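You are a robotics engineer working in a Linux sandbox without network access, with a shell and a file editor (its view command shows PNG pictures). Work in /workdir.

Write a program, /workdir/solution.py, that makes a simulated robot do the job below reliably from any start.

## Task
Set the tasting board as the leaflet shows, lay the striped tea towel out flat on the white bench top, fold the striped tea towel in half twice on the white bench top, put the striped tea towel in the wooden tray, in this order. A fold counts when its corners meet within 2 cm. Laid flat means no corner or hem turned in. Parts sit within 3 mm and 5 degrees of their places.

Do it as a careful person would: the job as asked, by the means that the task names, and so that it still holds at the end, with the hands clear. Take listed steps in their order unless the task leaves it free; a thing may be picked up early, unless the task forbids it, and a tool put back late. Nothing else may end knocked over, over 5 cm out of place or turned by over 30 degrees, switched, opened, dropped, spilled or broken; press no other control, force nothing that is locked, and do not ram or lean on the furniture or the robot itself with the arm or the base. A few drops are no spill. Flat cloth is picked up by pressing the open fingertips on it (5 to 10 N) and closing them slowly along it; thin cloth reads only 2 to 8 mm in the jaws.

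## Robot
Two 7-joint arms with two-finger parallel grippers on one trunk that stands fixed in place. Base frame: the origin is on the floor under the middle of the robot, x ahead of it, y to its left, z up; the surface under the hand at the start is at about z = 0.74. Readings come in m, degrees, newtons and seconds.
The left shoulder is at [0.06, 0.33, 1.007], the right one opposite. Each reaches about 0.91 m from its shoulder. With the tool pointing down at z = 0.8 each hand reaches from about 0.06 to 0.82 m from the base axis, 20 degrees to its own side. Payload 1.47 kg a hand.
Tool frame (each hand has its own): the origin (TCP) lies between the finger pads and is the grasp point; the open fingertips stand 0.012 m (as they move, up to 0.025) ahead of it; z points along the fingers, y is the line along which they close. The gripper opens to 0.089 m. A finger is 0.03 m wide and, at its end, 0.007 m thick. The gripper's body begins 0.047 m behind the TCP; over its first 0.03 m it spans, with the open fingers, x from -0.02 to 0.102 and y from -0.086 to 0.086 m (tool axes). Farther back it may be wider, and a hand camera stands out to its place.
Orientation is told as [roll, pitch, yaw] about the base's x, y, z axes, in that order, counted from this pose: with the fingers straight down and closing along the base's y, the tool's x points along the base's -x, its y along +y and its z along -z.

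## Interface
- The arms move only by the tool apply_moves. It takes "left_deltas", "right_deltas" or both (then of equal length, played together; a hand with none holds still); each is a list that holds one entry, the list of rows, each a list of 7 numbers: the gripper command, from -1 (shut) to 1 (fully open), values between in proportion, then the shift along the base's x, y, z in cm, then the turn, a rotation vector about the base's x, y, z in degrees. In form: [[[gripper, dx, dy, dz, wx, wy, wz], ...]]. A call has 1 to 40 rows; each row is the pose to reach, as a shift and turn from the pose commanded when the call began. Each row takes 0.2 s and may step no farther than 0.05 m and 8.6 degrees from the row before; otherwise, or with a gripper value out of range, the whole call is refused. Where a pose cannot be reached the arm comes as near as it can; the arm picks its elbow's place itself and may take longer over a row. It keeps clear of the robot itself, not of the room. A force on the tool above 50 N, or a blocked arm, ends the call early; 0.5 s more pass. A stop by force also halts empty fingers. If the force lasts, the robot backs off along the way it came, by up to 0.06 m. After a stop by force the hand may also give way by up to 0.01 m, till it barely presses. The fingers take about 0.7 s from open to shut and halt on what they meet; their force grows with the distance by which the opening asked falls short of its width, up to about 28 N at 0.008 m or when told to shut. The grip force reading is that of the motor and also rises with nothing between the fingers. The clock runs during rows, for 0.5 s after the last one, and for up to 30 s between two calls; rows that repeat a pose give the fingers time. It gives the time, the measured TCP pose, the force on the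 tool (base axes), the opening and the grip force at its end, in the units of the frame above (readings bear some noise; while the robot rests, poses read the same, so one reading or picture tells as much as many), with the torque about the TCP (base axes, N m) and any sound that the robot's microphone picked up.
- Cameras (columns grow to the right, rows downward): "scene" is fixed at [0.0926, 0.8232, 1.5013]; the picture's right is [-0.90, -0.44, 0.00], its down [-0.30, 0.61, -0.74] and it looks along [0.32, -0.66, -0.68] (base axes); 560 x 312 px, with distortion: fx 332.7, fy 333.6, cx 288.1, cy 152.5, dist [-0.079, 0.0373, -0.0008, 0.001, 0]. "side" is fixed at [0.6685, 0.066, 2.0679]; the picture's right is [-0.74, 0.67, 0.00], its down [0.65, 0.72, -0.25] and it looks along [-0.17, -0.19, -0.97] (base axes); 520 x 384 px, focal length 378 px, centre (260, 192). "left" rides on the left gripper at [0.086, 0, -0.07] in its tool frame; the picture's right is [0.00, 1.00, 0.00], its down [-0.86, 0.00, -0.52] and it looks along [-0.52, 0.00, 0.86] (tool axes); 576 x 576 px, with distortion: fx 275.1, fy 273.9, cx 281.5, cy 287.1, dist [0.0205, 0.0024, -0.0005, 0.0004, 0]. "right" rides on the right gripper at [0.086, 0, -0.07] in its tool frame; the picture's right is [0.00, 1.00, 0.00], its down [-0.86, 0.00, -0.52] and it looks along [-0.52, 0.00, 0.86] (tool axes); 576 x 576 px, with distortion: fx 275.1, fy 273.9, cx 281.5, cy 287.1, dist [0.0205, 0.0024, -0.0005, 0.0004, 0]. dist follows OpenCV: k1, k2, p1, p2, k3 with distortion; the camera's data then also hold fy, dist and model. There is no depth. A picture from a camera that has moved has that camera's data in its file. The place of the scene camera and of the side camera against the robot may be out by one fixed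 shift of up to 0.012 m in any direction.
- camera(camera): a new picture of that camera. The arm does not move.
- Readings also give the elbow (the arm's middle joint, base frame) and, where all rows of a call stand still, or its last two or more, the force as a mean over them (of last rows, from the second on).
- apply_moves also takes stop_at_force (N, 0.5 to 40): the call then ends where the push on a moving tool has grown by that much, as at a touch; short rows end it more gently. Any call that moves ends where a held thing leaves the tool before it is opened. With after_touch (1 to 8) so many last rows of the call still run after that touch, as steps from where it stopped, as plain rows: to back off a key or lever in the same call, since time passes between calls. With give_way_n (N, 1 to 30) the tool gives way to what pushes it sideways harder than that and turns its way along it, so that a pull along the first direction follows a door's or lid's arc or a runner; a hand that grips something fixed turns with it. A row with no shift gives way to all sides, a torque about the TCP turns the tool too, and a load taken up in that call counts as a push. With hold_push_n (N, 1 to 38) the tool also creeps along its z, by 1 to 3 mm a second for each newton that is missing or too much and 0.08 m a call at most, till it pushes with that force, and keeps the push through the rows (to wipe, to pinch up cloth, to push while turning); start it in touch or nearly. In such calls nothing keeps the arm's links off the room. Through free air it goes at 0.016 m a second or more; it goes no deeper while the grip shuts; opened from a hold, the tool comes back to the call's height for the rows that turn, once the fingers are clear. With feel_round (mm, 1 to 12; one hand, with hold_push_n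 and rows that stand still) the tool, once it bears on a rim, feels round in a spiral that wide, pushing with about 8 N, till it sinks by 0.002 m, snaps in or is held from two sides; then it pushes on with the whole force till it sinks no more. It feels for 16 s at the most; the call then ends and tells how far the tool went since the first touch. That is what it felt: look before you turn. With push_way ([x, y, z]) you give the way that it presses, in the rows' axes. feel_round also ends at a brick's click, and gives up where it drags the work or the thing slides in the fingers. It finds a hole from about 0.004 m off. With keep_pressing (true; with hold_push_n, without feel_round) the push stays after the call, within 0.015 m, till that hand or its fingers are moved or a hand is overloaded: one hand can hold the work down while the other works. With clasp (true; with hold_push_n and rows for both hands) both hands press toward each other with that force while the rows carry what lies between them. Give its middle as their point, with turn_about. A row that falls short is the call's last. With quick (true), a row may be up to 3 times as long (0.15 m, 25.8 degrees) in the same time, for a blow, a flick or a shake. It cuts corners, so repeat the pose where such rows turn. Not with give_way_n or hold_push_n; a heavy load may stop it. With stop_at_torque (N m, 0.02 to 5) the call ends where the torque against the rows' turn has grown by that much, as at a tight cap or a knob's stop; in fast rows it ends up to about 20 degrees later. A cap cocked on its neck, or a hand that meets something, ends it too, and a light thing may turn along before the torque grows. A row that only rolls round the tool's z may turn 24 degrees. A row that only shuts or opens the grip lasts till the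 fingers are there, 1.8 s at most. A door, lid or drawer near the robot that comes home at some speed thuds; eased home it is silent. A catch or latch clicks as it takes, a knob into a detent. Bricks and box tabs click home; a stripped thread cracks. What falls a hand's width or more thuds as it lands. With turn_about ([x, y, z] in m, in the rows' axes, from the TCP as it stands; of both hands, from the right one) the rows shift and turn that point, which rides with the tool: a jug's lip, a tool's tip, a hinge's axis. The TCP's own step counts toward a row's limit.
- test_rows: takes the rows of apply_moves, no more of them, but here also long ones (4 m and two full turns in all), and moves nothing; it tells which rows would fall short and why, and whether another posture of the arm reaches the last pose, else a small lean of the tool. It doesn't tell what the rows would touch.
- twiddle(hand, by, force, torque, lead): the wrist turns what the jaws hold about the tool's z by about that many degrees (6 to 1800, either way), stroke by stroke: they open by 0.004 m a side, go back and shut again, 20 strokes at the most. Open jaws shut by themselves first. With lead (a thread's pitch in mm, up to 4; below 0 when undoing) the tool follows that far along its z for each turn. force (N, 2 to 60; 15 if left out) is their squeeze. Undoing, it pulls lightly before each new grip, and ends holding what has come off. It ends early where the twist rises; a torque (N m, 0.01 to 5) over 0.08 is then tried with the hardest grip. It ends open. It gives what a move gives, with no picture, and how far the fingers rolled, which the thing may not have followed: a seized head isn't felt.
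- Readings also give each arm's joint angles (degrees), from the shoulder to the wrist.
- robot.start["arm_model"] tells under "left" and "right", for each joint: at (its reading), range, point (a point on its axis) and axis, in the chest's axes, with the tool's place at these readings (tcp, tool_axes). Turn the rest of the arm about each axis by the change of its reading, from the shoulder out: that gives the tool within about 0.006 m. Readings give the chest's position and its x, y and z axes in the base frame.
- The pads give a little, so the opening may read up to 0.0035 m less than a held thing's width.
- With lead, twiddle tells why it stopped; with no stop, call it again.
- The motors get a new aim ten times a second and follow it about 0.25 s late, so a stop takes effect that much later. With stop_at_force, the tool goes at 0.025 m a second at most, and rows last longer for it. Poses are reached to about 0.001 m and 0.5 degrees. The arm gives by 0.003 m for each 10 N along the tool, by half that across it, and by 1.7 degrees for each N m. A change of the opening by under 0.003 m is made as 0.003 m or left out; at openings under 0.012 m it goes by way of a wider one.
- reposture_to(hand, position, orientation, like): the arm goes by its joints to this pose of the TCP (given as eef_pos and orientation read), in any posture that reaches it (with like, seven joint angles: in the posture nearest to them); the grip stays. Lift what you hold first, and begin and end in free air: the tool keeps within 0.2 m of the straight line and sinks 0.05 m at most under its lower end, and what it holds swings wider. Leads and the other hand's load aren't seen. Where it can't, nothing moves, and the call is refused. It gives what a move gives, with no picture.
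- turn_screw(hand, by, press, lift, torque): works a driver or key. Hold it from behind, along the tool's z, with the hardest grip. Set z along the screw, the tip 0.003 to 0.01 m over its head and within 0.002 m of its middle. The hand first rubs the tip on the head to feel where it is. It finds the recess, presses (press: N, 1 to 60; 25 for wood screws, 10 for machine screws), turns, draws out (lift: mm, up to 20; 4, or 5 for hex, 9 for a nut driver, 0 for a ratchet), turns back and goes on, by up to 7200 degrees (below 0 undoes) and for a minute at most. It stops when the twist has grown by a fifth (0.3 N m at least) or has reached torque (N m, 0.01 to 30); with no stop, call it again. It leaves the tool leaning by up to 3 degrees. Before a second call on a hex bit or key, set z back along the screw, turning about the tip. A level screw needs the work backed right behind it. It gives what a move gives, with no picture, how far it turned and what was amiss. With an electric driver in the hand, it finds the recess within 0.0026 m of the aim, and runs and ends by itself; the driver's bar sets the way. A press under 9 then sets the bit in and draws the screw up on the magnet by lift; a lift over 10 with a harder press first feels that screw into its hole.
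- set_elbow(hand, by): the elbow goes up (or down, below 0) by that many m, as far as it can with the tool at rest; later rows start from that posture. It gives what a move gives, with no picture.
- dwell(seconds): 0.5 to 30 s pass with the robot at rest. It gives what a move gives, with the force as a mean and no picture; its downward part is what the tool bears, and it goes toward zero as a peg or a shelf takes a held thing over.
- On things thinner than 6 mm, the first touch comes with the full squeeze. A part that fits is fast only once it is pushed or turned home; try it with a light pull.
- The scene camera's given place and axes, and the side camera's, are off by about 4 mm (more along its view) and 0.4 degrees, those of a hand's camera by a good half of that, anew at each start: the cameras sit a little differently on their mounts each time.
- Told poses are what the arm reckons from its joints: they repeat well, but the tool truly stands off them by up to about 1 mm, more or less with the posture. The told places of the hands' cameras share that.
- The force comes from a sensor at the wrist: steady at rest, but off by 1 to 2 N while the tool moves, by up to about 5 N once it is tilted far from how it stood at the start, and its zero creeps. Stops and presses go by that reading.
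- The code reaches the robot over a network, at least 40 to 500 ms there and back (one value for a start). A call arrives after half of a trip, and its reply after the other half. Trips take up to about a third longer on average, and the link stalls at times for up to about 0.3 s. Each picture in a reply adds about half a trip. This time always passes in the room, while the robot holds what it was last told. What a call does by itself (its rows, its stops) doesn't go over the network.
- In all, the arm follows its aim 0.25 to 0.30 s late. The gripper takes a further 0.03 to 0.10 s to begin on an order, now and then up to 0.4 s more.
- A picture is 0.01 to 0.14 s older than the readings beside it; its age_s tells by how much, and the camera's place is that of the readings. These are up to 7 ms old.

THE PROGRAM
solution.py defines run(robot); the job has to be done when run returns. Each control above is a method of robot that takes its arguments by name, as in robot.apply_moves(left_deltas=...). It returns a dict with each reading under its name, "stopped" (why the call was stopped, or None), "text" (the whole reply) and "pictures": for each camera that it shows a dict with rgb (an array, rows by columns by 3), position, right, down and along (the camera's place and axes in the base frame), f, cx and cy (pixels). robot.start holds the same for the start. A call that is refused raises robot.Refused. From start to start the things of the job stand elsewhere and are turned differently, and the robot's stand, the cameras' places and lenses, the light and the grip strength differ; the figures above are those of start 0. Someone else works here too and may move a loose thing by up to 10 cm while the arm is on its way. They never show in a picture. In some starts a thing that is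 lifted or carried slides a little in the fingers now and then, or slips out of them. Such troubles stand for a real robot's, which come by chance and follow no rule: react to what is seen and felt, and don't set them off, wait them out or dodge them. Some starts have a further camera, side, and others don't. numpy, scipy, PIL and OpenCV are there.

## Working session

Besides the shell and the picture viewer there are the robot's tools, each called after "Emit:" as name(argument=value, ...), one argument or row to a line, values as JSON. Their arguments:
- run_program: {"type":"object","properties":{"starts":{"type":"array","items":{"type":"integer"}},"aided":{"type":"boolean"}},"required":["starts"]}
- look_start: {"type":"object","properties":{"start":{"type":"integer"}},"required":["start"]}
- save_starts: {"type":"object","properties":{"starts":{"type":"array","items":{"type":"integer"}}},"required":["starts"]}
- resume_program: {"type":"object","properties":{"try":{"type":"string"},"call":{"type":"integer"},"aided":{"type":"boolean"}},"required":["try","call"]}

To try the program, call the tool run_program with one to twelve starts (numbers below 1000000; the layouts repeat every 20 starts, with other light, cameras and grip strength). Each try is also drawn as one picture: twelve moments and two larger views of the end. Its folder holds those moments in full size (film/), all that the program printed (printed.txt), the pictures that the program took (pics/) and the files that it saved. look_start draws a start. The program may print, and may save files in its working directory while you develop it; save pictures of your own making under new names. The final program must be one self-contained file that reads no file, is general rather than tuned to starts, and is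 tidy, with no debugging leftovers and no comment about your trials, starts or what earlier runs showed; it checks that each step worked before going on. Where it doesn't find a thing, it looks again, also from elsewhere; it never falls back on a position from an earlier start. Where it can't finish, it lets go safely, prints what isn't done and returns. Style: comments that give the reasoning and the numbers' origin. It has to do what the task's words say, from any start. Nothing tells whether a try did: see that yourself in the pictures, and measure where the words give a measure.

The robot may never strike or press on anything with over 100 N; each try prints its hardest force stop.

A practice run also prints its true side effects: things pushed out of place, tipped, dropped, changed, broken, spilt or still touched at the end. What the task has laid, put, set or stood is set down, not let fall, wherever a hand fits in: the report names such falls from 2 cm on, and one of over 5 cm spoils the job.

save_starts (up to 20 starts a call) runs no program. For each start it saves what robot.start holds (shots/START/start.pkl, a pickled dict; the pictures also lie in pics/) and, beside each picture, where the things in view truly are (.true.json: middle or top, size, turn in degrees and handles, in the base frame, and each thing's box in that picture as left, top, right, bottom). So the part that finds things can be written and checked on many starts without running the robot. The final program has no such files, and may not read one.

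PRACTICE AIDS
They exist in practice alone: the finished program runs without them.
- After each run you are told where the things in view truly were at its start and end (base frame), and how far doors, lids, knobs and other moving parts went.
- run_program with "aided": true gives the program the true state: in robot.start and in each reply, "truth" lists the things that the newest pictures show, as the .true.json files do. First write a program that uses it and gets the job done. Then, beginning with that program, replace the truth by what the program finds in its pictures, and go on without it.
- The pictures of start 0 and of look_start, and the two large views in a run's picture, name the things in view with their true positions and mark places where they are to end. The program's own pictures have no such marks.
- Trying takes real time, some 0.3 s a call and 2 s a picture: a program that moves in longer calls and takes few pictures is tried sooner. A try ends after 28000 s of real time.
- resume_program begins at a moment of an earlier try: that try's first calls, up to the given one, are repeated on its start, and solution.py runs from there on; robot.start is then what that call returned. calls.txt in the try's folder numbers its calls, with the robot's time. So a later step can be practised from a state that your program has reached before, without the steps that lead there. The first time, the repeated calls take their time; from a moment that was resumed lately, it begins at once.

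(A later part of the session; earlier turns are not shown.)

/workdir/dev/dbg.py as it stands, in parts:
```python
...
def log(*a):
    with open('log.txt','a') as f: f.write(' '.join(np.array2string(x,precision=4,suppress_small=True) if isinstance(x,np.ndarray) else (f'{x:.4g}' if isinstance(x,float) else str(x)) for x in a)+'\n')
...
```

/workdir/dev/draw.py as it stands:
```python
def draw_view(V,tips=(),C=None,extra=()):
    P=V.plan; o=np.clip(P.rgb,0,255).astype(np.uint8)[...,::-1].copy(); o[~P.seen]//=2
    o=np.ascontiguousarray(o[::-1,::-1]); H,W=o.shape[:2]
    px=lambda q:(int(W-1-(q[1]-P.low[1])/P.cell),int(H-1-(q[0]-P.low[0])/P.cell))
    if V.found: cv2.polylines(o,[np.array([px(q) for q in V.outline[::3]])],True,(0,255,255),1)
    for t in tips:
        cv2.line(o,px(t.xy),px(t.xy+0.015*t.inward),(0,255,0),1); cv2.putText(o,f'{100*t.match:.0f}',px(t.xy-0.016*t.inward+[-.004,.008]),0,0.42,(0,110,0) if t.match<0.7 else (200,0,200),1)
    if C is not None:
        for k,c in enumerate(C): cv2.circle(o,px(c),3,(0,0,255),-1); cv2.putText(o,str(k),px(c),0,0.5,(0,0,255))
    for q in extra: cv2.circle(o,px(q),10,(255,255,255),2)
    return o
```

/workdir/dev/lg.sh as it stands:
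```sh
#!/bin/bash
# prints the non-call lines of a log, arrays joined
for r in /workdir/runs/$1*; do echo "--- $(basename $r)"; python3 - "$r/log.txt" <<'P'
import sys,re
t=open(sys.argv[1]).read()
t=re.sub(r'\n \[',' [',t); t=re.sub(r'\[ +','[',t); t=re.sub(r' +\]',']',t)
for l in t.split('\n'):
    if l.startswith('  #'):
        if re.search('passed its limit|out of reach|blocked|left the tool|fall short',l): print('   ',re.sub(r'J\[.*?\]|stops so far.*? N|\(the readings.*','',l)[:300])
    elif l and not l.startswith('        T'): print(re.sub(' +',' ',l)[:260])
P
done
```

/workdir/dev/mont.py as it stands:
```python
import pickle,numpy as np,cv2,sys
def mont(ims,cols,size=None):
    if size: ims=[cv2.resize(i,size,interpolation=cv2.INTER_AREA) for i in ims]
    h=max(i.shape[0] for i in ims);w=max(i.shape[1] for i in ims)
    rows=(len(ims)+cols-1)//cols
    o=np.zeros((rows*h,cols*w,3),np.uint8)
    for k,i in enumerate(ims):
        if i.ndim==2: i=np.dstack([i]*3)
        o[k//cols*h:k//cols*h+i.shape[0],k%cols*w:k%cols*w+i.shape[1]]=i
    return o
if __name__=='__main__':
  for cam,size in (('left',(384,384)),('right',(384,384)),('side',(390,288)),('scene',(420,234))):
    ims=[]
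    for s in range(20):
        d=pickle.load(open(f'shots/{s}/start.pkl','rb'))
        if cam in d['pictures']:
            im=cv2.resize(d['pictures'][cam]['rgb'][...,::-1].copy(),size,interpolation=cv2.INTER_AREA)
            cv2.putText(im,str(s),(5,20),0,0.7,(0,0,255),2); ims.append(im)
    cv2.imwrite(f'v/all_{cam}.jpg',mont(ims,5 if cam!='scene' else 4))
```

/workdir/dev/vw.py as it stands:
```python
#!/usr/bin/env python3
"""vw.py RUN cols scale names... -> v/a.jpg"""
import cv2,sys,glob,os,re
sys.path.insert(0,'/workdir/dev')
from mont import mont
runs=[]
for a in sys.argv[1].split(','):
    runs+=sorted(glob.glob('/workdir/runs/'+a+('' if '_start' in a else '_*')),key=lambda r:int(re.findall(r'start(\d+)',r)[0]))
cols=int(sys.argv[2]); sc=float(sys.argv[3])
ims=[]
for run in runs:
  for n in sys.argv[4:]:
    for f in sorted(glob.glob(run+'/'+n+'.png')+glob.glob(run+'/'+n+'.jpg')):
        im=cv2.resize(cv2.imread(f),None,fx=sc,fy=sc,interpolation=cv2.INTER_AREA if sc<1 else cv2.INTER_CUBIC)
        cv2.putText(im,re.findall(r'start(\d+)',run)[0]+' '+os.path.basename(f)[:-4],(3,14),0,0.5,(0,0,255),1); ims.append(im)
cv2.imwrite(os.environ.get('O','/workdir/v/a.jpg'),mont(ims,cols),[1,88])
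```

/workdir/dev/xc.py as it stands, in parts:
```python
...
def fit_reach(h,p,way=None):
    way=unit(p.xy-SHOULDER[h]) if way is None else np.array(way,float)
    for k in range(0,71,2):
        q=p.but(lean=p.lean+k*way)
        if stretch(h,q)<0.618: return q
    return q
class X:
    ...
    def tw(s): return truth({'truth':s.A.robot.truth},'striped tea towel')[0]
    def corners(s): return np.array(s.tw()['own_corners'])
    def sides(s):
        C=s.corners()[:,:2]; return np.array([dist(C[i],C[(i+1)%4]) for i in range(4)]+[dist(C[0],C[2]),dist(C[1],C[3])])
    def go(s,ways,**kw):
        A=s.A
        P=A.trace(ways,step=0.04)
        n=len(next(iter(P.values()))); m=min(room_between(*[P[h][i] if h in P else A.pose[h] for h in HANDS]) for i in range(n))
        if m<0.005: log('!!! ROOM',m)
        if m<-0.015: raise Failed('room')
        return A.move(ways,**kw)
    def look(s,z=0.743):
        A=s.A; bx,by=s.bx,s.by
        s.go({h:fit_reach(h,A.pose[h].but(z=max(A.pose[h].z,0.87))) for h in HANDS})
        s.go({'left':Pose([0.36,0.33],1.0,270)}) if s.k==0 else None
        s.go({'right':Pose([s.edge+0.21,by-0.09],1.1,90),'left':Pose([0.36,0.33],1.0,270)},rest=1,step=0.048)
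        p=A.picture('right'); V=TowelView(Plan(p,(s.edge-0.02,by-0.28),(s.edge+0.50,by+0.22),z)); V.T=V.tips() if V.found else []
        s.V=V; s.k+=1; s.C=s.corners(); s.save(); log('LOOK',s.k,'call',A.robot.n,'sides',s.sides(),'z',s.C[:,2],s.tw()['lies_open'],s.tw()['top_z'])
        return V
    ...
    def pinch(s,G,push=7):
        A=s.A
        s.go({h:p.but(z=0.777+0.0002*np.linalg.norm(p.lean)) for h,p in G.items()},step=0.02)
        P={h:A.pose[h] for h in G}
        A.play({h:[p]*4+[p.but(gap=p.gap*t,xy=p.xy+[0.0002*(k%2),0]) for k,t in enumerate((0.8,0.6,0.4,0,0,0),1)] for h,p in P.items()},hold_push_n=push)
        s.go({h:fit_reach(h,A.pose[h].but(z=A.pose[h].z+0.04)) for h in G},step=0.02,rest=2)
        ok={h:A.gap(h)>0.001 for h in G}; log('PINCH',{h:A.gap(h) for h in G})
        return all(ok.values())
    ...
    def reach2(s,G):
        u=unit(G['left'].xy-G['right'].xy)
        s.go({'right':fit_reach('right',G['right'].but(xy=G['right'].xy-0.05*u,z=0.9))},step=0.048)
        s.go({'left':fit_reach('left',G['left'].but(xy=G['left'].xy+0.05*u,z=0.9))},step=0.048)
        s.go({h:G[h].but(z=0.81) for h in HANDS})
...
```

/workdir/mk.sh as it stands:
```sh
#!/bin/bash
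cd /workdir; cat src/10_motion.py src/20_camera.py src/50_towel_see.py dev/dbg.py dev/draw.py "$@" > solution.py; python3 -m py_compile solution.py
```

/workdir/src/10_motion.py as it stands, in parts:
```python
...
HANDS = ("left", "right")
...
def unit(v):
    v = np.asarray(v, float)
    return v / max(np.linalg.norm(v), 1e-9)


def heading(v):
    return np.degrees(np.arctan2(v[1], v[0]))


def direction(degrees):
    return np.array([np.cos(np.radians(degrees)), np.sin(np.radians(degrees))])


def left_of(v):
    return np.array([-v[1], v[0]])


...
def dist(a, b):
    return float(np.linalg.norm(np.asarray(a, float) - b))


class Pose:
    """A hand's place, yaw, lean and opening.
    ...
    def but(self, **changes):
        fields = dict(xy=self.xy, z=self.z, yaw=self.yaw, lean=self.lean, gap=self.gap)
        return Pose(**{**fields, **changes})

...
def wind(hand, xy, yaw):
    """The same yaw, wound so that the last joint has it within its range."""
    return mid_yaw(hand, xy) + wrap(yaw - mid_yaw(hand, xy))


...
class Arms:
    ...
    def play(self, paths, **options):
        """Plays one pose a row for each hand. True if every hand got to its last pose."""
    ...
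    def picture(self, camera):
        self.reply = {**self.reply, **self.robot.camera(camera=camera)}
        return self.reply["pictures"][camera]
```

View /workdir/v/a.jpg

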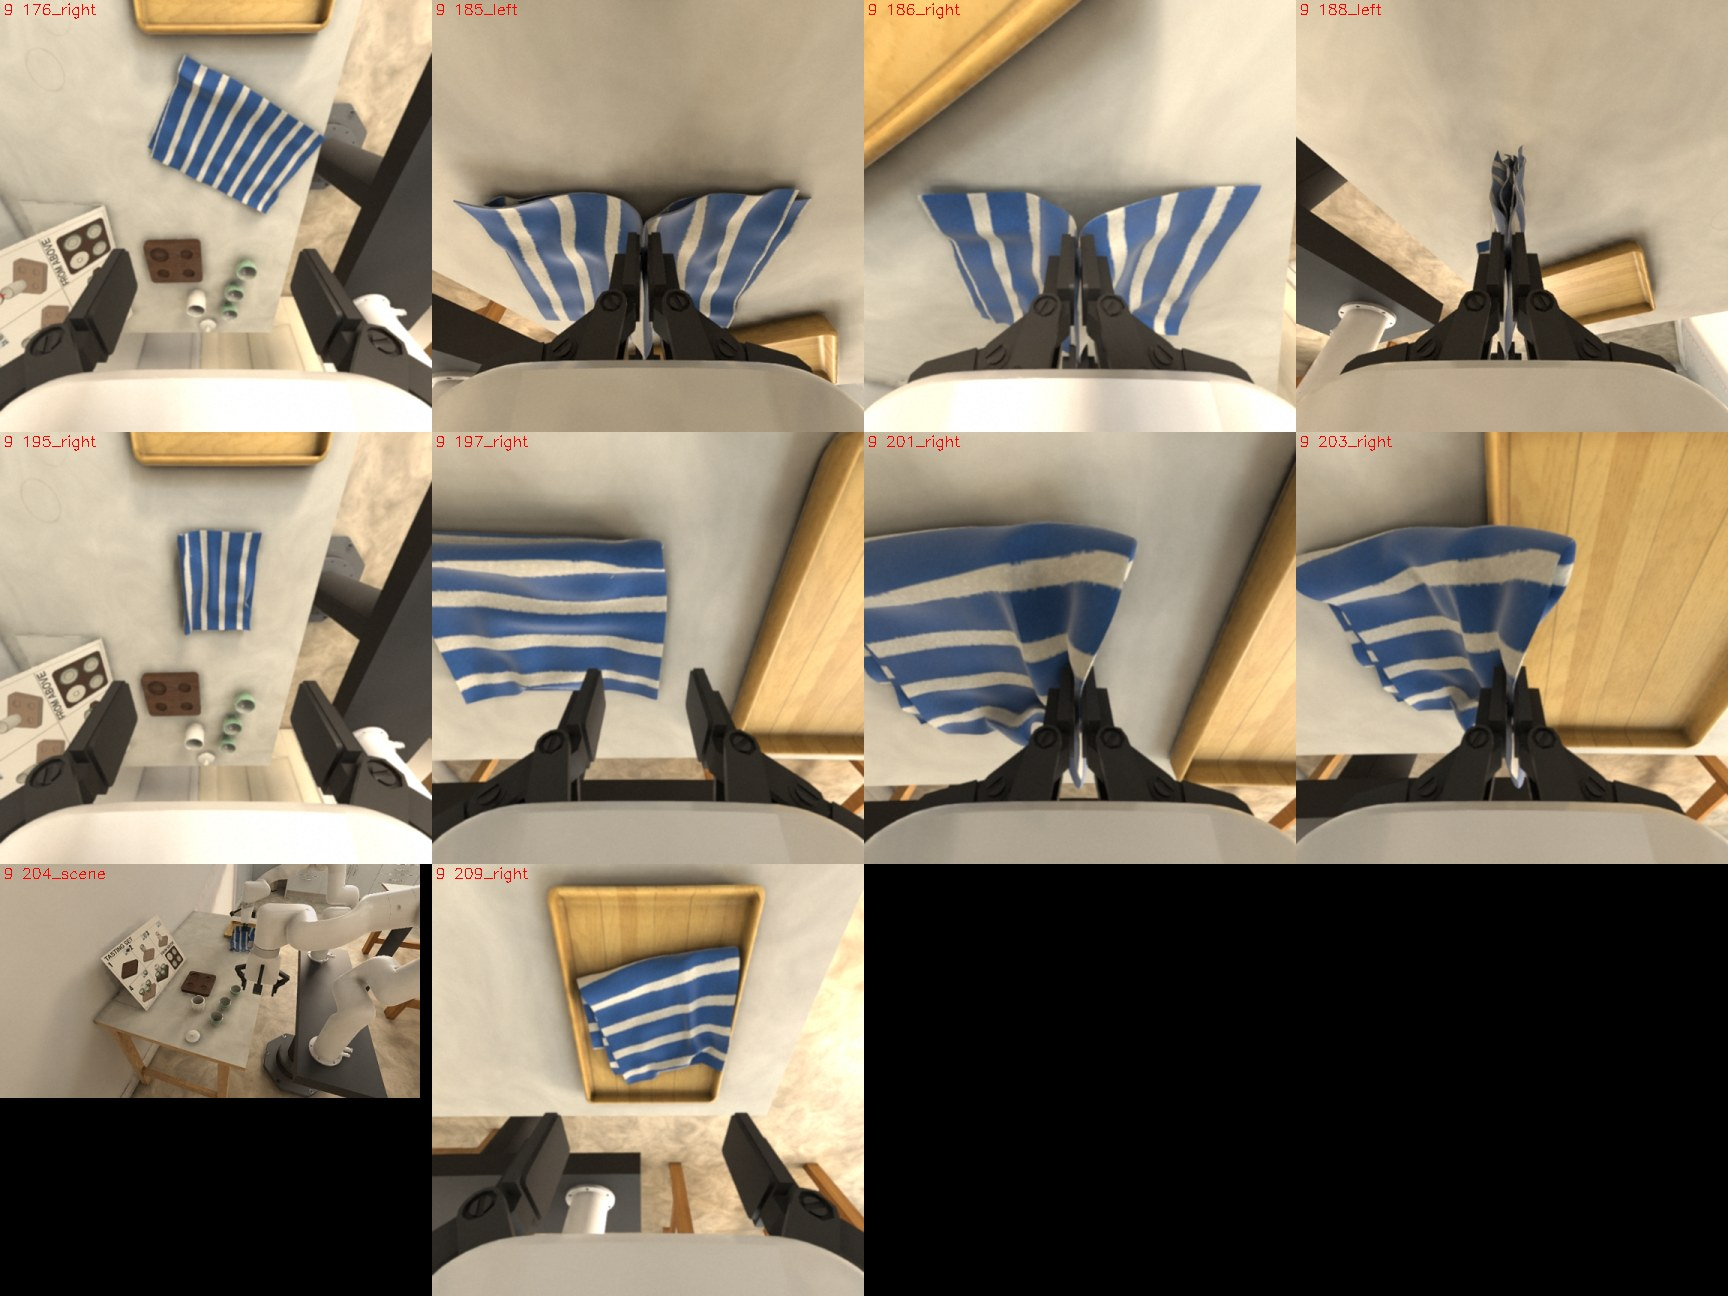

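```bash
cd /workdir && python3 - <<'P'
import cv2,numpy as np
r='runs/015_start9/pics/'
a=cv2.imread(r+'185_left.png')[200:440,0:576]; b=cv2.imread(r+'188_left.png')[180:340,200:360]; c=cv2.imread(r+'195_right.png')[120:280,210:370]
cv2.imwrite('v/a.jpg',np.hstack([cv2.resize(a,None,fx=1.5,fy=1.5,interpolation=cv2.INTER_CUBIC),cv2.resize(b,None,fx=2.25,fy=2.25,interpolation=cv2.INTER_CUBIC),cv2.resize(c,None,fx=2.25,fy=2.25,interpolation=cv2.INTER_CUBIC)]))
P
grep -A2 "#1[0-6] " runs/015_start9/log.txt | grep "  T " | cut -c1-200
cat > dev/x7.py <<'P'
BXY=(0.696,-0.11)
def frame(x):
    C=x.corners(); o=np.argsort(C[:,0]); n=sorted(o[:2],key=lambda i:-C[i,1]); f=sorted(o[2:],key=lambda i:-C[i,1])
    return n,f
def L(c,th,z,d,yl,gap=0,ln=0,tl=0,tilt=0):
    u=direction(th); a=np.radians(tilt); k=np.cos(a)*d/2; dz=np.sin(a)*d/2
    return {'left':fit_reach('left',Pose(c+u*k,z+dz,th+yl,-u*ln+tl*left_of(u),gap)),'right':fit_reach('right',Pose(c-u*k,z-dz,th,u*ln,gap))}
def rel(x,tag):
    A=x.A; l,r=A.pose['left'],A.pose['right']; u=unit(l.xy-r.xy); m=(l.pos+r.pos)/2; C=x.corners()-m
    log(tag,*[f'({1e3*c[:2]@u:.0f},{1e3*c[:2]@left_of(u):.0f},{1e3*c[2]:.0f})' for c in C])
def run(robot):
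    x=X(robot); A=x.A; x.k=1; e=x.edge; cy=x.cy
    x.look(); n,f=frame(x); C=x.corners()
    M=[(C[i,:2]+C[j,:2])/2 for i,j in zip(n,f)]
    u=unit(M[0]-M[1]); d=dist(*M)-0.032
    c=(M[0]+M[1])/2; th=heading(u)
    G=L(c,th,0.765,d,0,0.05); x.reach2(G); x.pinch(G)
    x.go(L(c,th,0.98,d,0),step=0.025,rest=3); rel(x,'hang')
    c=np.array([e+0.1,cy])
    x.go(L(c,90,1.04,d,0),step=0.025,rest=3); rel(x,'hang')
    for t in (12,0,-12,0,25,0,-25,0,12,0):
        x.go(L(c,90,1.04,d,0,tilt=t),step=0.02,rest=3); rel(x,f'tilt {t}')
        if abs(t)==25: A.picture('scene')
    for amp in (0.02,0.04):
        W=[L(c+[0,amp*s*k],90,1.04,d,0) for k in (1,1,0.7,0.4) for s in (1,1,-1,-1)]+[L(c,90,1.04,d,0)]*4
        A.play({h:[w[h] for w in W] for h in HANDS},quick=True); rel(x,f'shake {amp}')
    x.go(L(c,90,1.04,d+0.02,0),stop_at_force=2.5); rel(x,'stretch'); log(dist(A.pose['left'].xy,A.pose['right'].xy),d)
P
./mk.sh dev/xc.py dev/x7.py
```

```text
        T [[0.671, -0.176, 0.741], [0.469, -0.065, 0.75], [0.465, -0.052, 0.758], [0.662, -0.16, 0.745]] 0.4 0.8
        T [[0.567, -0.123, 0.768], [0.56, -0.115, 0.778], [0.554, -0.109, 0.773], [0.583, -0.111, 0.792]] 0.09 0.923
        T [[0.437, -0.092, 0.768], [0.427, -0.087, 0.778], [0.418, -0.085, 0.773], [0.445, -0.072, 0.792]] 0.09 0.923
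        T [[0.487, -0.09, 0.741], [0.484, -0.085, 0.749], [0.478, -0.081, 0.76], [0.522, -0.073, 0.741]] 0.25 0.77
```

View /workdir/v/a.jpg

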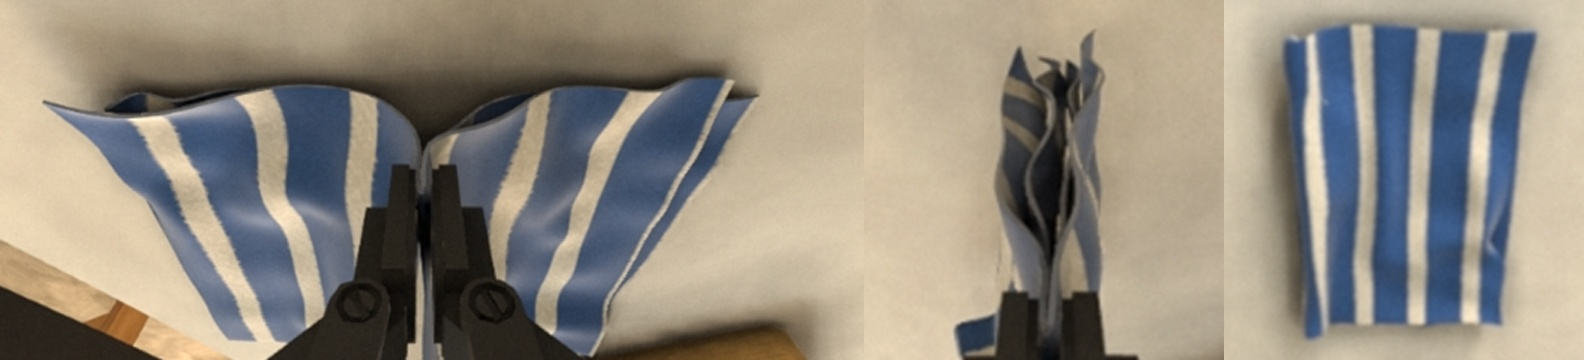

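Emit:
resume_program(
  try="010_start9",
  call=118,
  aided=true,
)

```text
start 9: the program ran to its end; ended at 369 s after 26 calls; force stops 0; side effects: tasting towel is still touched; picture: runs/016_start9/film.png
truly, at the start (base frame, m): tasting board middle [0.669, 0.124, 0.749], turned -179.0 degrees; brewing cup middle [0.614, 0.273, 0.768], turned 154.0 degrees; china lid middle [0.581, 0.426, 0.754], turned 150.0 degrees; tasting bowl middle [0.5, 0.229, 0.759], turned -66.0 degrees; tasting bowl middle [0.512, 0.322, 0.759], turned 120.0 degrees; tasting bowl middle [0.473, 0.136, 0.759], turned -37.0 degrees; striped tea towel middle [0.608, -0.115, 0.758], its own corners [[0.53, -0.09, 0.741], [0.586, -0.147, 0.741], [0.713, -0.08, 0.741], [0.606, -0.015, 0.741]], 22% lying open; white bench top top [0.696, -0.11, 0.74], turned -90.0 degrees; towel tray top [0.536, -0.47, 0.745], turned -90.0 degrees; wooden tray middle [0.536, -0.47, 0.752], turned -90.0 degrees
truly, at the end (base frame, m): tasting board middle [0.669, 0.124, 0.749], turned -179.0 degrees; brewing cup middle [0.614, 0.273, 0.768], turned 154.0 degrees; china lid middle [0.581, 0.426, 0.754], turned 150.0 degrees; tasting bowl middle [0.5, 0.229, 0.759], turned -66.0 degrees; tasting bowl middle [0.512, 0.322, 0.759], turned 120.0 degrees; tasting bowl middle [0.473, 0.136, 0.759], turned -37.0 degrees; striped tea towel middle [0.455, -0.153, 0.927], its own corners [[0.432, -0.296, 0.832], [0.454, -0.016, 0.835], [0.468, -0.002, 0.837], [0.458, -0.292, 0.83]], 6% lying open; white bench top top [0.696, -0.11, 0.74], turned -90.0 degrees; towel tray top [0.536, -0.47, 0.745], turned -90.0 degrees; wooden tray middle [0.536, -0.47, 0.752], turned -90.0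 degrees
```

```bash
cd /workdir; dev/lg.sh 016
```

```text
--- 016_start9
LOOK 2 call 3 sides [0.284 0.3886 0.2921 0.3952 0.4935 0.479] z [0.751 0.741 0.747 0.743] 0.98 0.751
PINCH {'left': 0.0028, 'right': 0.0024}
hang (-144,20,-209) (140,2,-205) (154,-13,-204) (-137,-11,-210)
hang (-144,24,-208) (139,8,-205) (154,-8,-205) (-137,-6,-210)
tilt 12 (-108,24,-230) (159,-16,-174) (175,-32,-169) (-100,-6,-232)
tilt 0 (-144,22,-209) (139,6,-205) (154,-11,-204) (-137,-12,-210)
tilt -12 (-153,23,-179) (100,5,-226) (117,-7,-226) (-157,-36,-174)
tilt 0 (-143,22,-209) (140,2,-205) (154,-17,-204) (-137,-8,-210)
tilt 25 (-66,25,-243) (180,-24,-134) (162,-67,-131) (-57,-3,-246)
tilt 0 (-144,20,-209) (140,3,-205) (153,-16,-203) (-137,-8,-209)
tilt -25 (-154,28,-147) (55,17,-240) (72,-5,-241) (-148,-61,-141)
tilt 0 (-140,22,-209) (138,-13,-203) (152,-26,-202) (-136,-6,-211)
tilt 12 (-107,23,-229) (163,-16,-173) (174,-39,-168) (-100,-5,-232)
tilt 0 (-141,24,-208) (139,4,-206) (154,-14,-204) (-137,-10,-210)
shake 0.02 (-141,23,-208) (140,3,-206) (153,-17,-204) (-137,-7,-210)
shake 0.04 (-141,23,-208) (139,1,-205) (153,-19,-203) (-138,-8,-210)
stretch (-141,23,-207) (139,-0,-204) (154,-12,-202) (-137,-5,-209)
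0.2609 0.256
```

```bash
cd /workdir && for r in 014 015; do python3 - $r <<'P'
import re,sys,glob,numpy as np
t=open(glob.glob(f'runs/{sys.argv[1]}*')[0]+'/log.txt').read()
v=np.array([0.878,-0.478]); u=np.array([0.478,0.878])
for m in re.finditer(r"#(\d+) [^\n]*\n\s+T (\[\[.*?\]\])",t):
    n=int(m[1])
    if (sys.argv[1]=='014' and 22<=n<=27) or (sys.argv[1]=='015' and 7<=n<=13):
        C=np.array(eval(m[2])); print(sys.argv[1],n,np.round(1e3*C[:,:2]@v),np.round(1e3*C[:,:2]@u),np.round(1e3*C[:,2]))
P
done
```

```text
014 22 [702. 419. 401. 688.] [169. 172. 182. 185.] [741. 748. 750. 746.]
014 23 [689. 439. 420. 674.] [175. 174. 181. 185.] [741. 750. 751. 746.]
014 24 [679. 445. 427. 660.] [177. 168. 176. 186.] [741. 750. 751. 745.]
014 27 [590. 535. 519. 557.] [118.  91. 177. 185.] [741. 745. 776. 789.]
015 7 [702. 419. 401. 688.] [169. 172. 182. 185.] [741. 748. 750. 746.]
015 8 [687. 440. 422. 673.] [169. 171. 178. 177.] [741. 750. 752. 747.]
015 9 [684. 435. 423. 668.] [171. 167. 176. 179.] [741. 749. 756. 747.]
015 10 [673. 443. 433. 658.] [166. 167. 177. 176.] [741. 750. 758. 745.]
015 13 [557. 547. 539. 565.] [163. 167. 169. 181.] [768. 778. 773. 792.]
```

```bash
cd /workdir && python3 - <<'P'
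import re,sys,glob,numpy as np
for f in sorted(glob.glob('runs/0*/c*_right.pkl')):
    import pickle
    d=pickle.load(open(f,'rb'))
    t=[t for t in (d.get('truth') or []) if t['name']=='striped tea towel']
    if not t or t[0]['lies_open']<0.93: continue
    C=np.array(t[0]['own_corners']); D=lambda i,j:round(1e3*np.linalg.norm(C[i,:2]-C[j,:2]))
    print(f[5:-10],t[0]['lies_open'],[D(0,1),D(2,3)],[D(1,2),D(3,0)],[D(0,2),D(1,3)],np.round(1e3*C[:,2]-740))
P
```

```text
007_start9/c052 0.97 [296, 258] [390, 329] [493, 406] [ 1.  1. 11.  2.]
008_start5/c055 0.96 [273, 279] [364, 373] [484, 437] [ 3.  1. 16.  1.]
008_start5/c083 0.94 [281, 292] [376, 358] [479, 452] [ 1. 10.  1. 22.]
008_start5/c097 0.93 [274, 292] [357, 359] [477, 435] [ 1. 10.  1. 22.]
008_start5/c111 0.99 [281, 294] [380, 389] [491, 469] [13.  1.  1.  1.]
008_start9/c092 0.94 [288, 271] [381, 394] [484, 472] [13.  1. 13.  3.]
008_start9/c106 0.98 [274, 292] [381, 391] [488, 469] [22.  1.  7.  3.]
010_start9/c003 0.98 [274, 292] [381, 391] [488, 469] [22.  1.  7.  3.]
010_start9/c012 0.98 [284, 292] [389, 395] [494, 479] [11.  1.  7.  3.]
010_start9/c020 0.93 [266, 292] [354, 359] [459, 446] [40. 44.  7.  3.]
011_start9/c003 0.98 [284, 292] [389, 395] [494, 479] [11.  1.  7.  3.]
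012_start9/c003 0.98 [274, 292] [381, 391] [488, 469] [22.  1.  7.  3.]
013_start9/c003 0.98 [284, 292] [389, 395] [494, 479] [11.  1.  7.  3.]
014_start9/c003 0.98 [284, 292] [389, 395] [494, 479] [11.  1.  7.  3.]
016_start9/c003 0.98 [284, 292] [389, 395] [494, 479] [11.  1.  7.  3.]
```

```bash
cd /workdir && cat > dev/x8.py <<'P'
BXY=(0.696,-0.11)
def st(x,tag):
    log(tag,np.round(1e3*x.sides()),np.round(1e3*x.corners()[:,2]-740),x.tw()['lies_open'],x.tw()['top_z'])
def peek(x,h,c,out,name):
    A=x.A; yaw=wind(h,c,heading(out)+180)
    x.go({h:A.pose[h].but(z=0.85)})
    x.go({h:Pose(c-0.035*out,0.83,yaw)},rest=1); p=A.picture(h)
    cv2.imwrite(name+'.png',p['rgb'][60:400,110:450,::-1])
def run(robot):
    x=X(robot); A=x.A; x.k=1; e=x.edge; cy=x.cy
    x.look(); C=x.corners()[:,:2]; log(C); m=C.mean(0)
    x.go({'right':Pose([0.36,-0.40],0.95,90)})
    h='left'; c=C[1]; ax=unit(C[0]-C[3]); ay=unit(C[2]-C[3])   # outward directions at corner 1
    peek(x,h,c,ay,'k0'); st(x,'start')
    # press with shut fingers on a grid of spots
    yaw=wind(h,c,heading(ay)+180)
    def press(q,gap,f=8):
        x.go({h:Pose(q,0.795,yaw,gap=gap)}); x.go({h:Pose(q,0.776,yaw,gap=gap)}); A.play({h:[A.pose[h]]*3},hold_push_n=f); x.go({h:Pose(q,0.795,yaw,gap=gap)})
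    for d in (0.035,0.022,0.01):
        press(c-d*ax-0.012*ay,0.0); st(x,f'press {d}')
    peek(x,h,c,ay,'k1')
    # spread the fingers while pressing
    c=x.corners()[1,:2]; q=c-0.02*ax-0.014*ay
    x.go({h:Pose(q,0.795,yaw,gap=0.0)}); x.go({h:Pose(q,0.776,yaw,gap=0)}); p=A.pose[h]
    A.play({h:[p]*3+[p.but(gap=g,xy=p.xy+[0.0002*(k%2),0]) for k,g in enumerate((0.015,0.025,0.035,0.045,0.05),1)]},hold_push_n=6); st(x,'spread'); x.go({h:A.pose[h].but(z=0.8)},rest=2); st(x,'spread up')
    peek(x,h,c,ay,'k2')
    # a fresh pinch on the untouched corner 2 and a pressed reopening
    x.go({h:Pose([0.36,0.33],1.0,270)}); h='right'
    C=x.corners()[:,:2]; c=C[3]; ax=unit(C[3]-C[0]); ay=unit(C[3]-C[2]); yaw=wind(h,c,heading(ay)+180)
    peek(x,h,c,ay,'k3'); st(x,'fresh')
    for k,(dep,gap) in enumerate(((0.015,0.04),)):
        G={h:Pose(c-dep*ax-0.016*ay,0.765,yaw,gap=gap)}; x.go({h:G[h].but(z=0.81)}); x.pinch(G); st(x,'pinched'); p=A.picture(h); cv2.imwrite('k4.png',p['rgb'][160:500,110:450,::-1])
        x.go({h:A.pose[h].but(z=0.772)}); p=A.pose[h]
        A.play({h:[p]*3+[p.but(gap=g,xy=p.xy+[0.0002*(k%2),0]) for k,g in enumerate((0.015,0.025,0.035,0.045,0.055,0.06),1)]},hold_push_n=6); st(x,'reopened'); x.go({h:A.pose[h].but(z=0.8)},rest=2); st(x,'up')
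        peek(x,h,c,ay,'k5')
P
./mk.sh dev/xc.py dev/x8.py
```

```text
(no output)
```

Emit:
resume_program(
  try="010_start9",
  call=118,
  aided=true,
)

```text
start 9: the program ran to its end; ended at 368 s after 44 calls; force stops 0; side effects: none; picture: runs/017_start9/film.png
truly, at the start (base frame, m): tasting board middle [0.669, 0.124, 0.749], turned -179.0 degrees; brewing cup middle [0.614, 0.273, 0.768], turned 154.0 degrees; china lid middle [0.581, 0.426, 0.754], turned 150.0 degrees; tasting bowl middle [0.5, 0.229, 0.759], turned -66.0 degrees; tasting bowl middle [0.512, 0.322, 0.759], turned 120.0 degrees; tasting bowl middle [0.473, 0.136, 0.759], turned -37.0 degrees; striped tea towel middle [0.608, -0.115, 0.758], its own corners [[0.53, -0.09, 0.741], [0.586, -0.147, 0.741], [0.713, -0.08, 0.741], [0.606, -0.015, 0.741]], 22% lying open; white bench top top [0.696, -0.11, 0.74], turned -90.0 degrees; towel tray top [0.536, -0.47, 0.745], turned -90.0 degrees; wooden tray middle [0.536, -0.47, 0.752], turned -90.0 degrees
truly, at the end (base frame, m): tasting board middle [0.669, 0.124, 0.749], turned -179.0 degrees; brewing cup middle [0.614, 0.273, 0.768], turned 154.0 degrees; china lid middle [0.581, 0.426, 0.754], turned 150.0 degrees; tasting bowl middle [0.5, 0.229, 0.759], turned -66.0 degrees; tasting bowl middle [0.512, 0.322, 0.759], turned 120.0 degrees; tasting bowl middle [0.473, 0.136, 0.759], turned -37.0 degrees; striped tea towel middle [0.567, -0.157, 0.742], its own corners [[0.377, -0.313, 0.752], [0.366, -0.024, 0.741], [0.759, -0.002, 0.747], [0.753, -0.292, 0.743]], 97% lying open; white bench top top [0.696, -0.11, 0.74], turned -90.0 degrees; towel tray top [0.536, -0.47, 0.745], turned -90.0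 degrees; wooden tray middle [0.536, -0.47, 0.752], turned -90.0 degrees; leaflet middle [0.923, 0.153, 0.873], turned -92.0 degrees
```

```bash
cd /workdir; dev/lg.sh 017; python3 dev/vw.py 017 4 1.2 o2 'k*'
```

```text
--- 017_start9
LOOK 2 call 3 sides [0.284 0.3886 0.2921 0.3952 0.4935 0.479] z [0.751 0.741 0.747 0.743] 0.98 0.751
[[0.357 -0.298] [0.357 -0.014] [0.745 0.007] [0.752 -0.285]]
start [284. 389. 292. 395. 494. 479.] [11. 1. 7. 3.] 0.98 0.751
press 0.035 [284. 389. 292. 395. 494. 479.] [11. 1. 7. 3.] 0.98 0.751
press 0.022 [284. 390. 292. 395. 494. 480.] [11. 1. 7. 3.] 0.98 0.751
press 0.01 [285. 390. 292. 395. 494. 480.] [11. 1. 7. 3.] 0.98 0.751
spread [288. 387. 292. 395. 494. 480.] [11. 1. 7. 3.] 0.98 0.751
spread up [288. 389. 292. 395. 494. 482.] [11. 1. 7. 3.] 0.98 0.751
fresh [288. 389. 292. 395. 494. 482.] [11. 1. 7. 3.] 0.98 0.751
PINCH {'right': 0.002}
pinched [289. 394. 279. 361. 494. 449.] [12. 1. 9. 46.] 0.96 0.789
reopened [289. 396. 287. 357. 494. 453.] [12. 1. 6. 9.] 0.96 0.757
up [289. 394. 290. 377. 493. 471.] [12. 1. 7. 3.] 0.97 0.755
```

View /workdir/v/a.jpg

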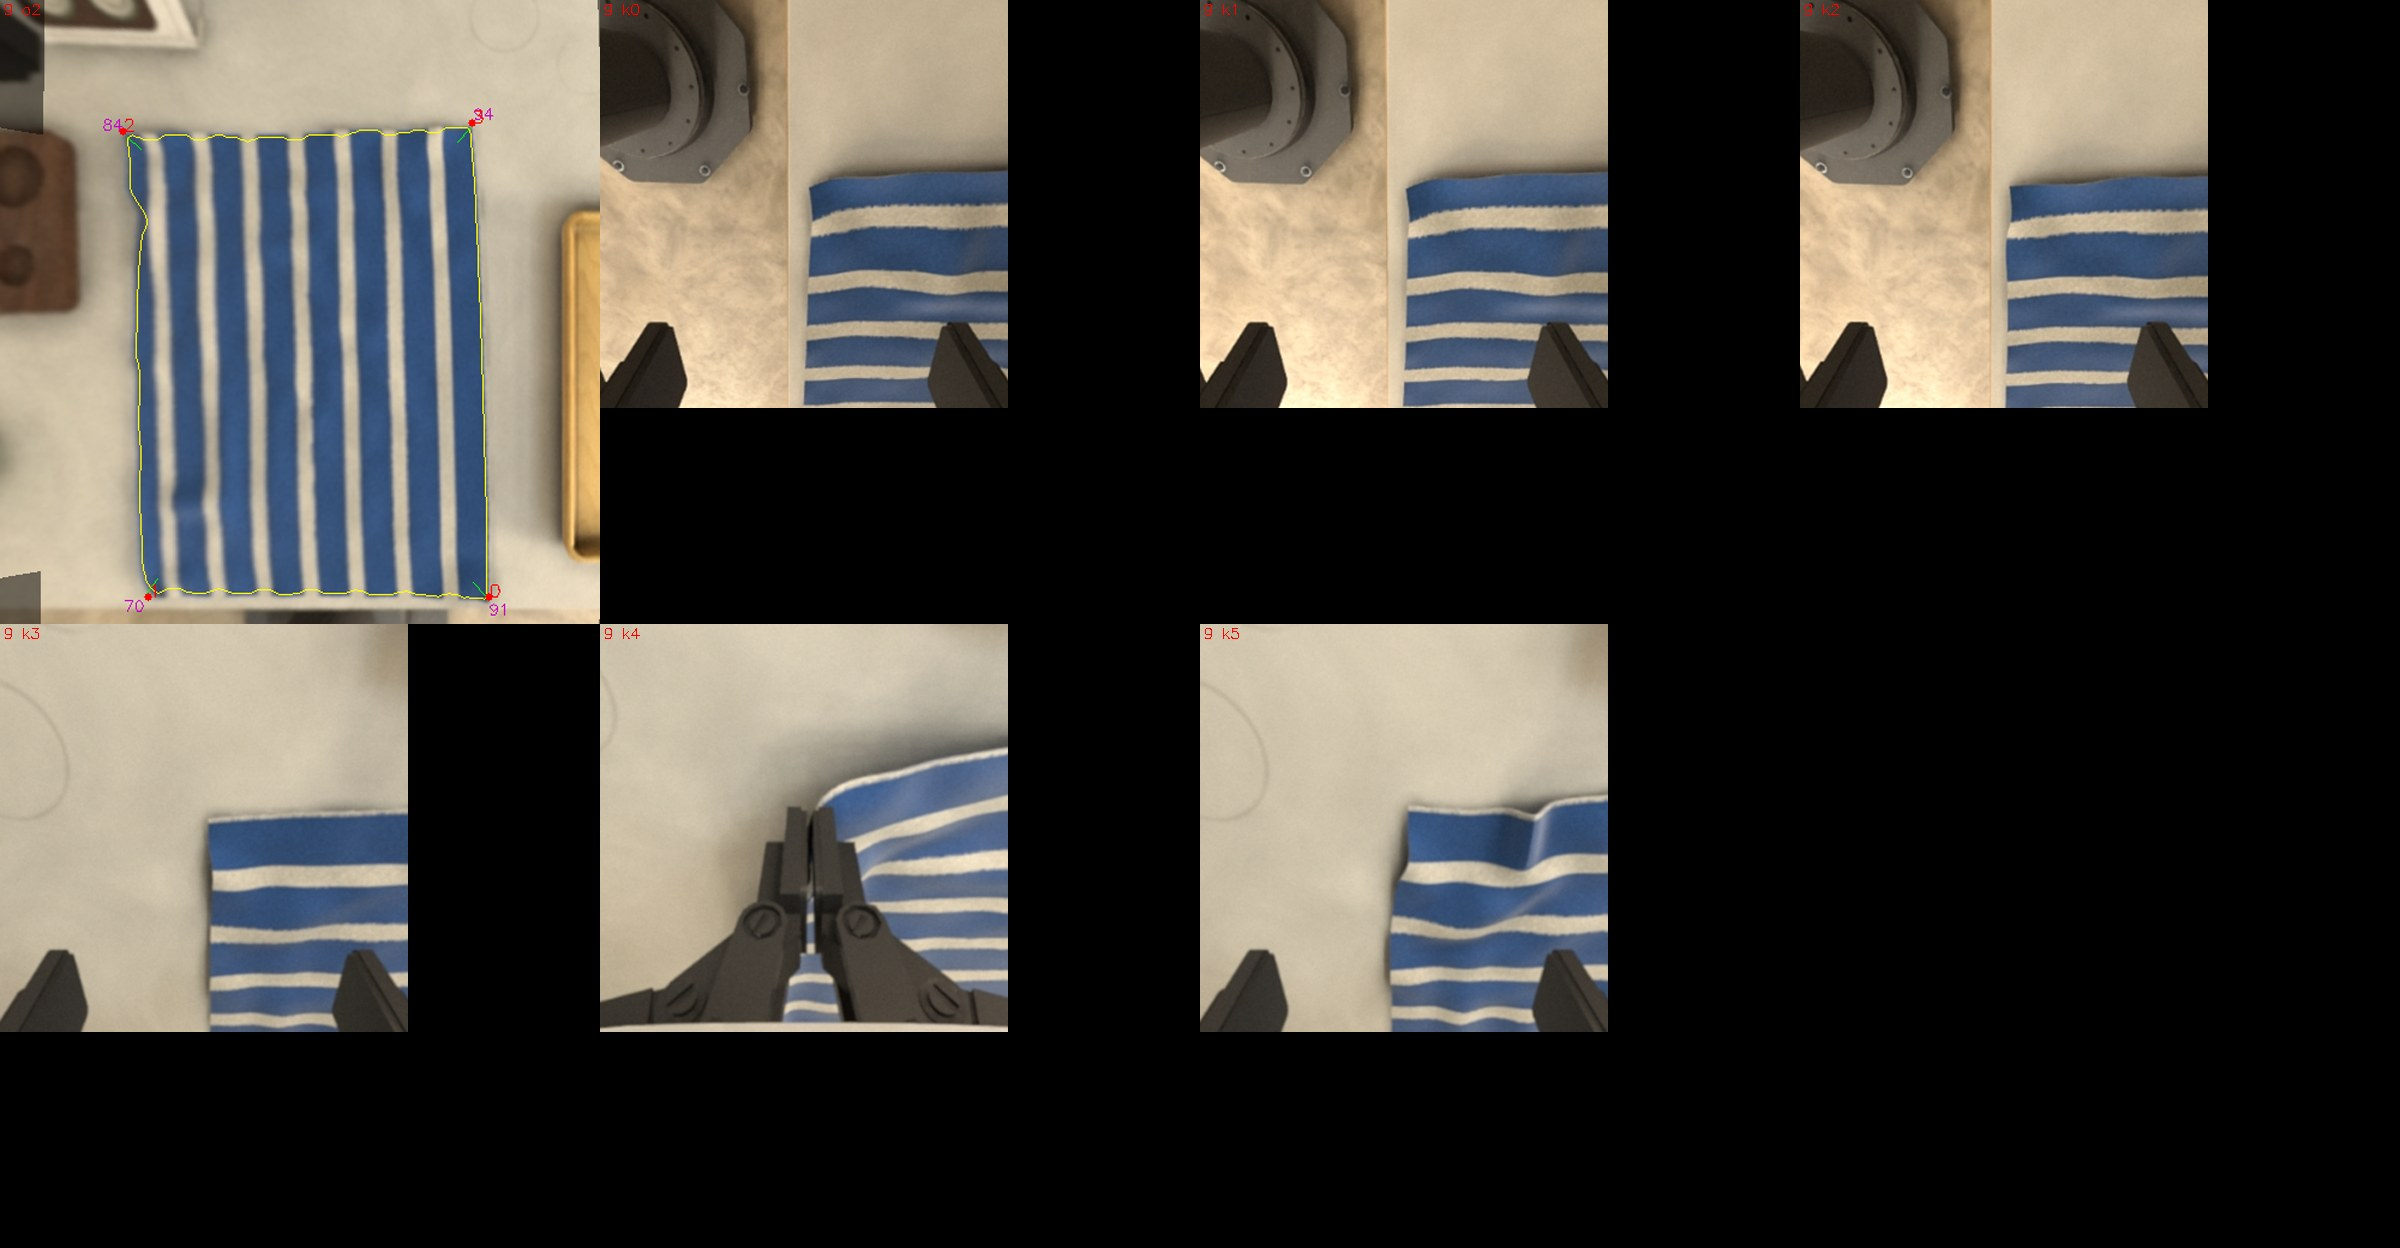

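```bash
cd /workdir && ls runs/002_start0 runs/002_start0/pics runs/003_start0 | head -70; cat dev/ld.py dev/mont.py; cat shots/0/pics/*left.true.json | head -c 2500; python3 dev/vw.py 002 4 0.8 'pics/*'
```

```text
runs/002_start0:
board.pkl
board.png
bowl.pkl
bowl.png
calls.txt
cup.pkl
cup.png
film
film.png
leaf1.pkl
leaf1.png
leaf2.pkl
leaf2.png
leaf3.pkl
leaf3.png
lid.pkl
lid.png
pics
printed.txt
side.pkl
side.png
solution.py
towel.pkl
towel.png

runs/002_start0/pics:
000_left.json
000_left.png
000_right.json
000_right.png
000_scene.json
000_scene.png
000_side.json
000_side.png
002_left.json
002_left.png
004_left.json
004_left.png
006_left.json
006_left.png
009_left.json
009_left.png
011_left.json
011_left.png
013_left.json
013_left.png
016_left.json
016_left.png
018_left.json
018_left.png
020_right.json
020_right.png

runs/003_start0:
calls.txt
closed.pkl
closed.png
film
film.png
hang_l.pkl
hang_l.png
hang_r.pkl
hang_r.png
hang_s.pkl
hang_s.png
hang_t.pkl
hang_t.png
pics
printed.txt
import pickle,glob,json,cv2,numpy as np,os,re
def load_run(run):
    """list of (n,cam,pic,meta) in order"""
    out=[]
    pk=sorted(glob.glob(run+'/c[0-9]*_*.pkl'),key=lambda f:int(re.findall(r'/c(\d+)_',f)[0]))
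    pics=sorted([f for f in glob.glob(run+'/pics/*.png') if not os.path.basename(f).startswith('000_')],key=lambda f:int(os.path.basename(f).split('_')[0]))
    J=[(f,json.load(open(f[:-4]+'.json'))) for f in pics]; j=0
    for f in pk:
        d=pickle.load(open(f,'rb')); cam=f[:-4].split('_')[-1]; p=d['pic']
        while j<len(J) and not (J[j][0].endswith(cam+'.png') and np.allclose(J[j][1]['position'],p['position'],atol=2e-4)): j+=1
        if j==len(J): break
        p['rgb']=cv2.imread(J[j][0])[...,::-1].copy(); j+=1
        out.append((int(re.findall(r'/c(\d+)_',f)[0]),cam,p,d))
    return out
import pickle,numpy as np,cv2,sys
def mont(ims,cols,size=None):
    if size: ims=[cv2.resize(i,size,interpolation=cv2.INTER_AREA) for i in ims]
    h=max(i.shape[0] for i in ims);w=max(i.shape[1] for i in ims)
    rows=(len(ims)+cols-1)//cols
    o=np.zeros((rows*h,cols*w,3),np.uint8)
    for k,i in enumerate(ims):
        if i.ndim==2: i=np.dstack([i]*3)
        o[k//cols*h:k//cols*h+i.shape[0],k%cols*w:k%cols*w+i.shape[1]]=i
    return o
if __name__=='__main__':
  for cam,size in (('left',(384,384)),('right',(384,384)),('side',(390,288)),('scene',(420,234))):
    ims=[]
    for s in range(20):
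        d=pickle.load(open(f'shots/{s}/start.pkl','rb'))
        if cam in d['pictures']:
            im=cv2.resize(d['pictures'][cam]['rgb'][...,::-1].copy(),size,interpolation=cv2.INTER_AREA)
            cv2.putText(im,str(s),(5,20),0,0.7,(0,0,255),2); ims.append(im)
    cv2.imwrite(f'v/all_{cam}.jpg',mont(ims,5 if cam!='scene' else 4))
{"time_s": 0.0, "things": [{"name": "tasting board", "centre": [0.501, 0.073, 0.749], "size": [0.15, 0.148, 0.018], "yaw": 26.0, "tilt": 0, "foot_top_z": [0.74, 0.758], "box": [212, 210, 335, 322]}, {"name": "brewing cup", "centre": [0.514, 0.37, 0.768], "size": [0.057, 0.057, 0.056], "yaw": 99.0, "tilt": 0, "foot_top_z": [0.74, 0.796], "box": [443, 263, 502, 310]}, {"name": "china lid", "centre": [0.496, 0.254, 0.754], "size": [0.058, 0.058, 0.029], "yaw": 95.0, "tilt": 0, "foot_top_z": [0.74, 0.769], "box": [371, 252, 410, 285]}, {"name": "tasting bowl", "centre": [0.343, 0.229, 0.759], "size": [0.056, 0.055, 0.038], "yaw": -60.0, "tilt": 0, "foot_top_z": [0.74, 0.778], "box": [378, 139, 430, 191]}, {"name": "tasting bowl", "centre": [0.247, 0.19, 0.759], "size": [0.056, 0.055, 0.038], "yaw": -71.0, "tilt": 0, "foot_top_z": [0.74, 0.778], "box": [359, 21, 420, 96]}, {"name": "tasting bowl", "centre": [0.342, 0.011, 0.759], "size": [0.056, 0.055, 0.038], "yaw": 95.0, "tilt": 0, "foot_top_z": [0.74, 0.778], "box": [197, 138, 245, 190]}, {"name": "striped tea towel", "centre": [0.503, -0.167, 0.758], "corners": [[0.617, -0.179, 0.767], [0.583, -0.075, 0.763], [0.385, -0.156, 0.753], [0.397, -0.228, 0.749]], "top_z": 0.793, "own_corners": [[0.417, -0.168, 0.741], [0.482, -0.193, 0.741], [0.578, -0.112, 0.741], [0.514, -0.115, 0.744]], "lies_open": 0.22, "box": [53, 192, 189, 342]}, {"name": "white bench top", "top": [0.546, -0.16, 0.74],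 "size": [1.18, 0.68], "yaw": -90.0}, {"name": "towel tray", "top": [0.386, -0.52, 0.745], "size": [0.213, 0.268], "yaw": -90.0}, {"name": "wooden tray", "centre": [0.386, -0.52, 0.752], "size": [0.225, 0.28, 0.025], "yaw": -90.0, "tilt": 0, "foot_top_z": [0.74, 0.765]}, {"name": "leaflet", "centre": [0.743, 0.142, 0.873], "size": [0.42, 0.193, 0.265], "yaw": -90.0, "tilt": 0, "foot_top_z": [0.74, 1.005], "box": [176, 339, 446, 511]}]}
```

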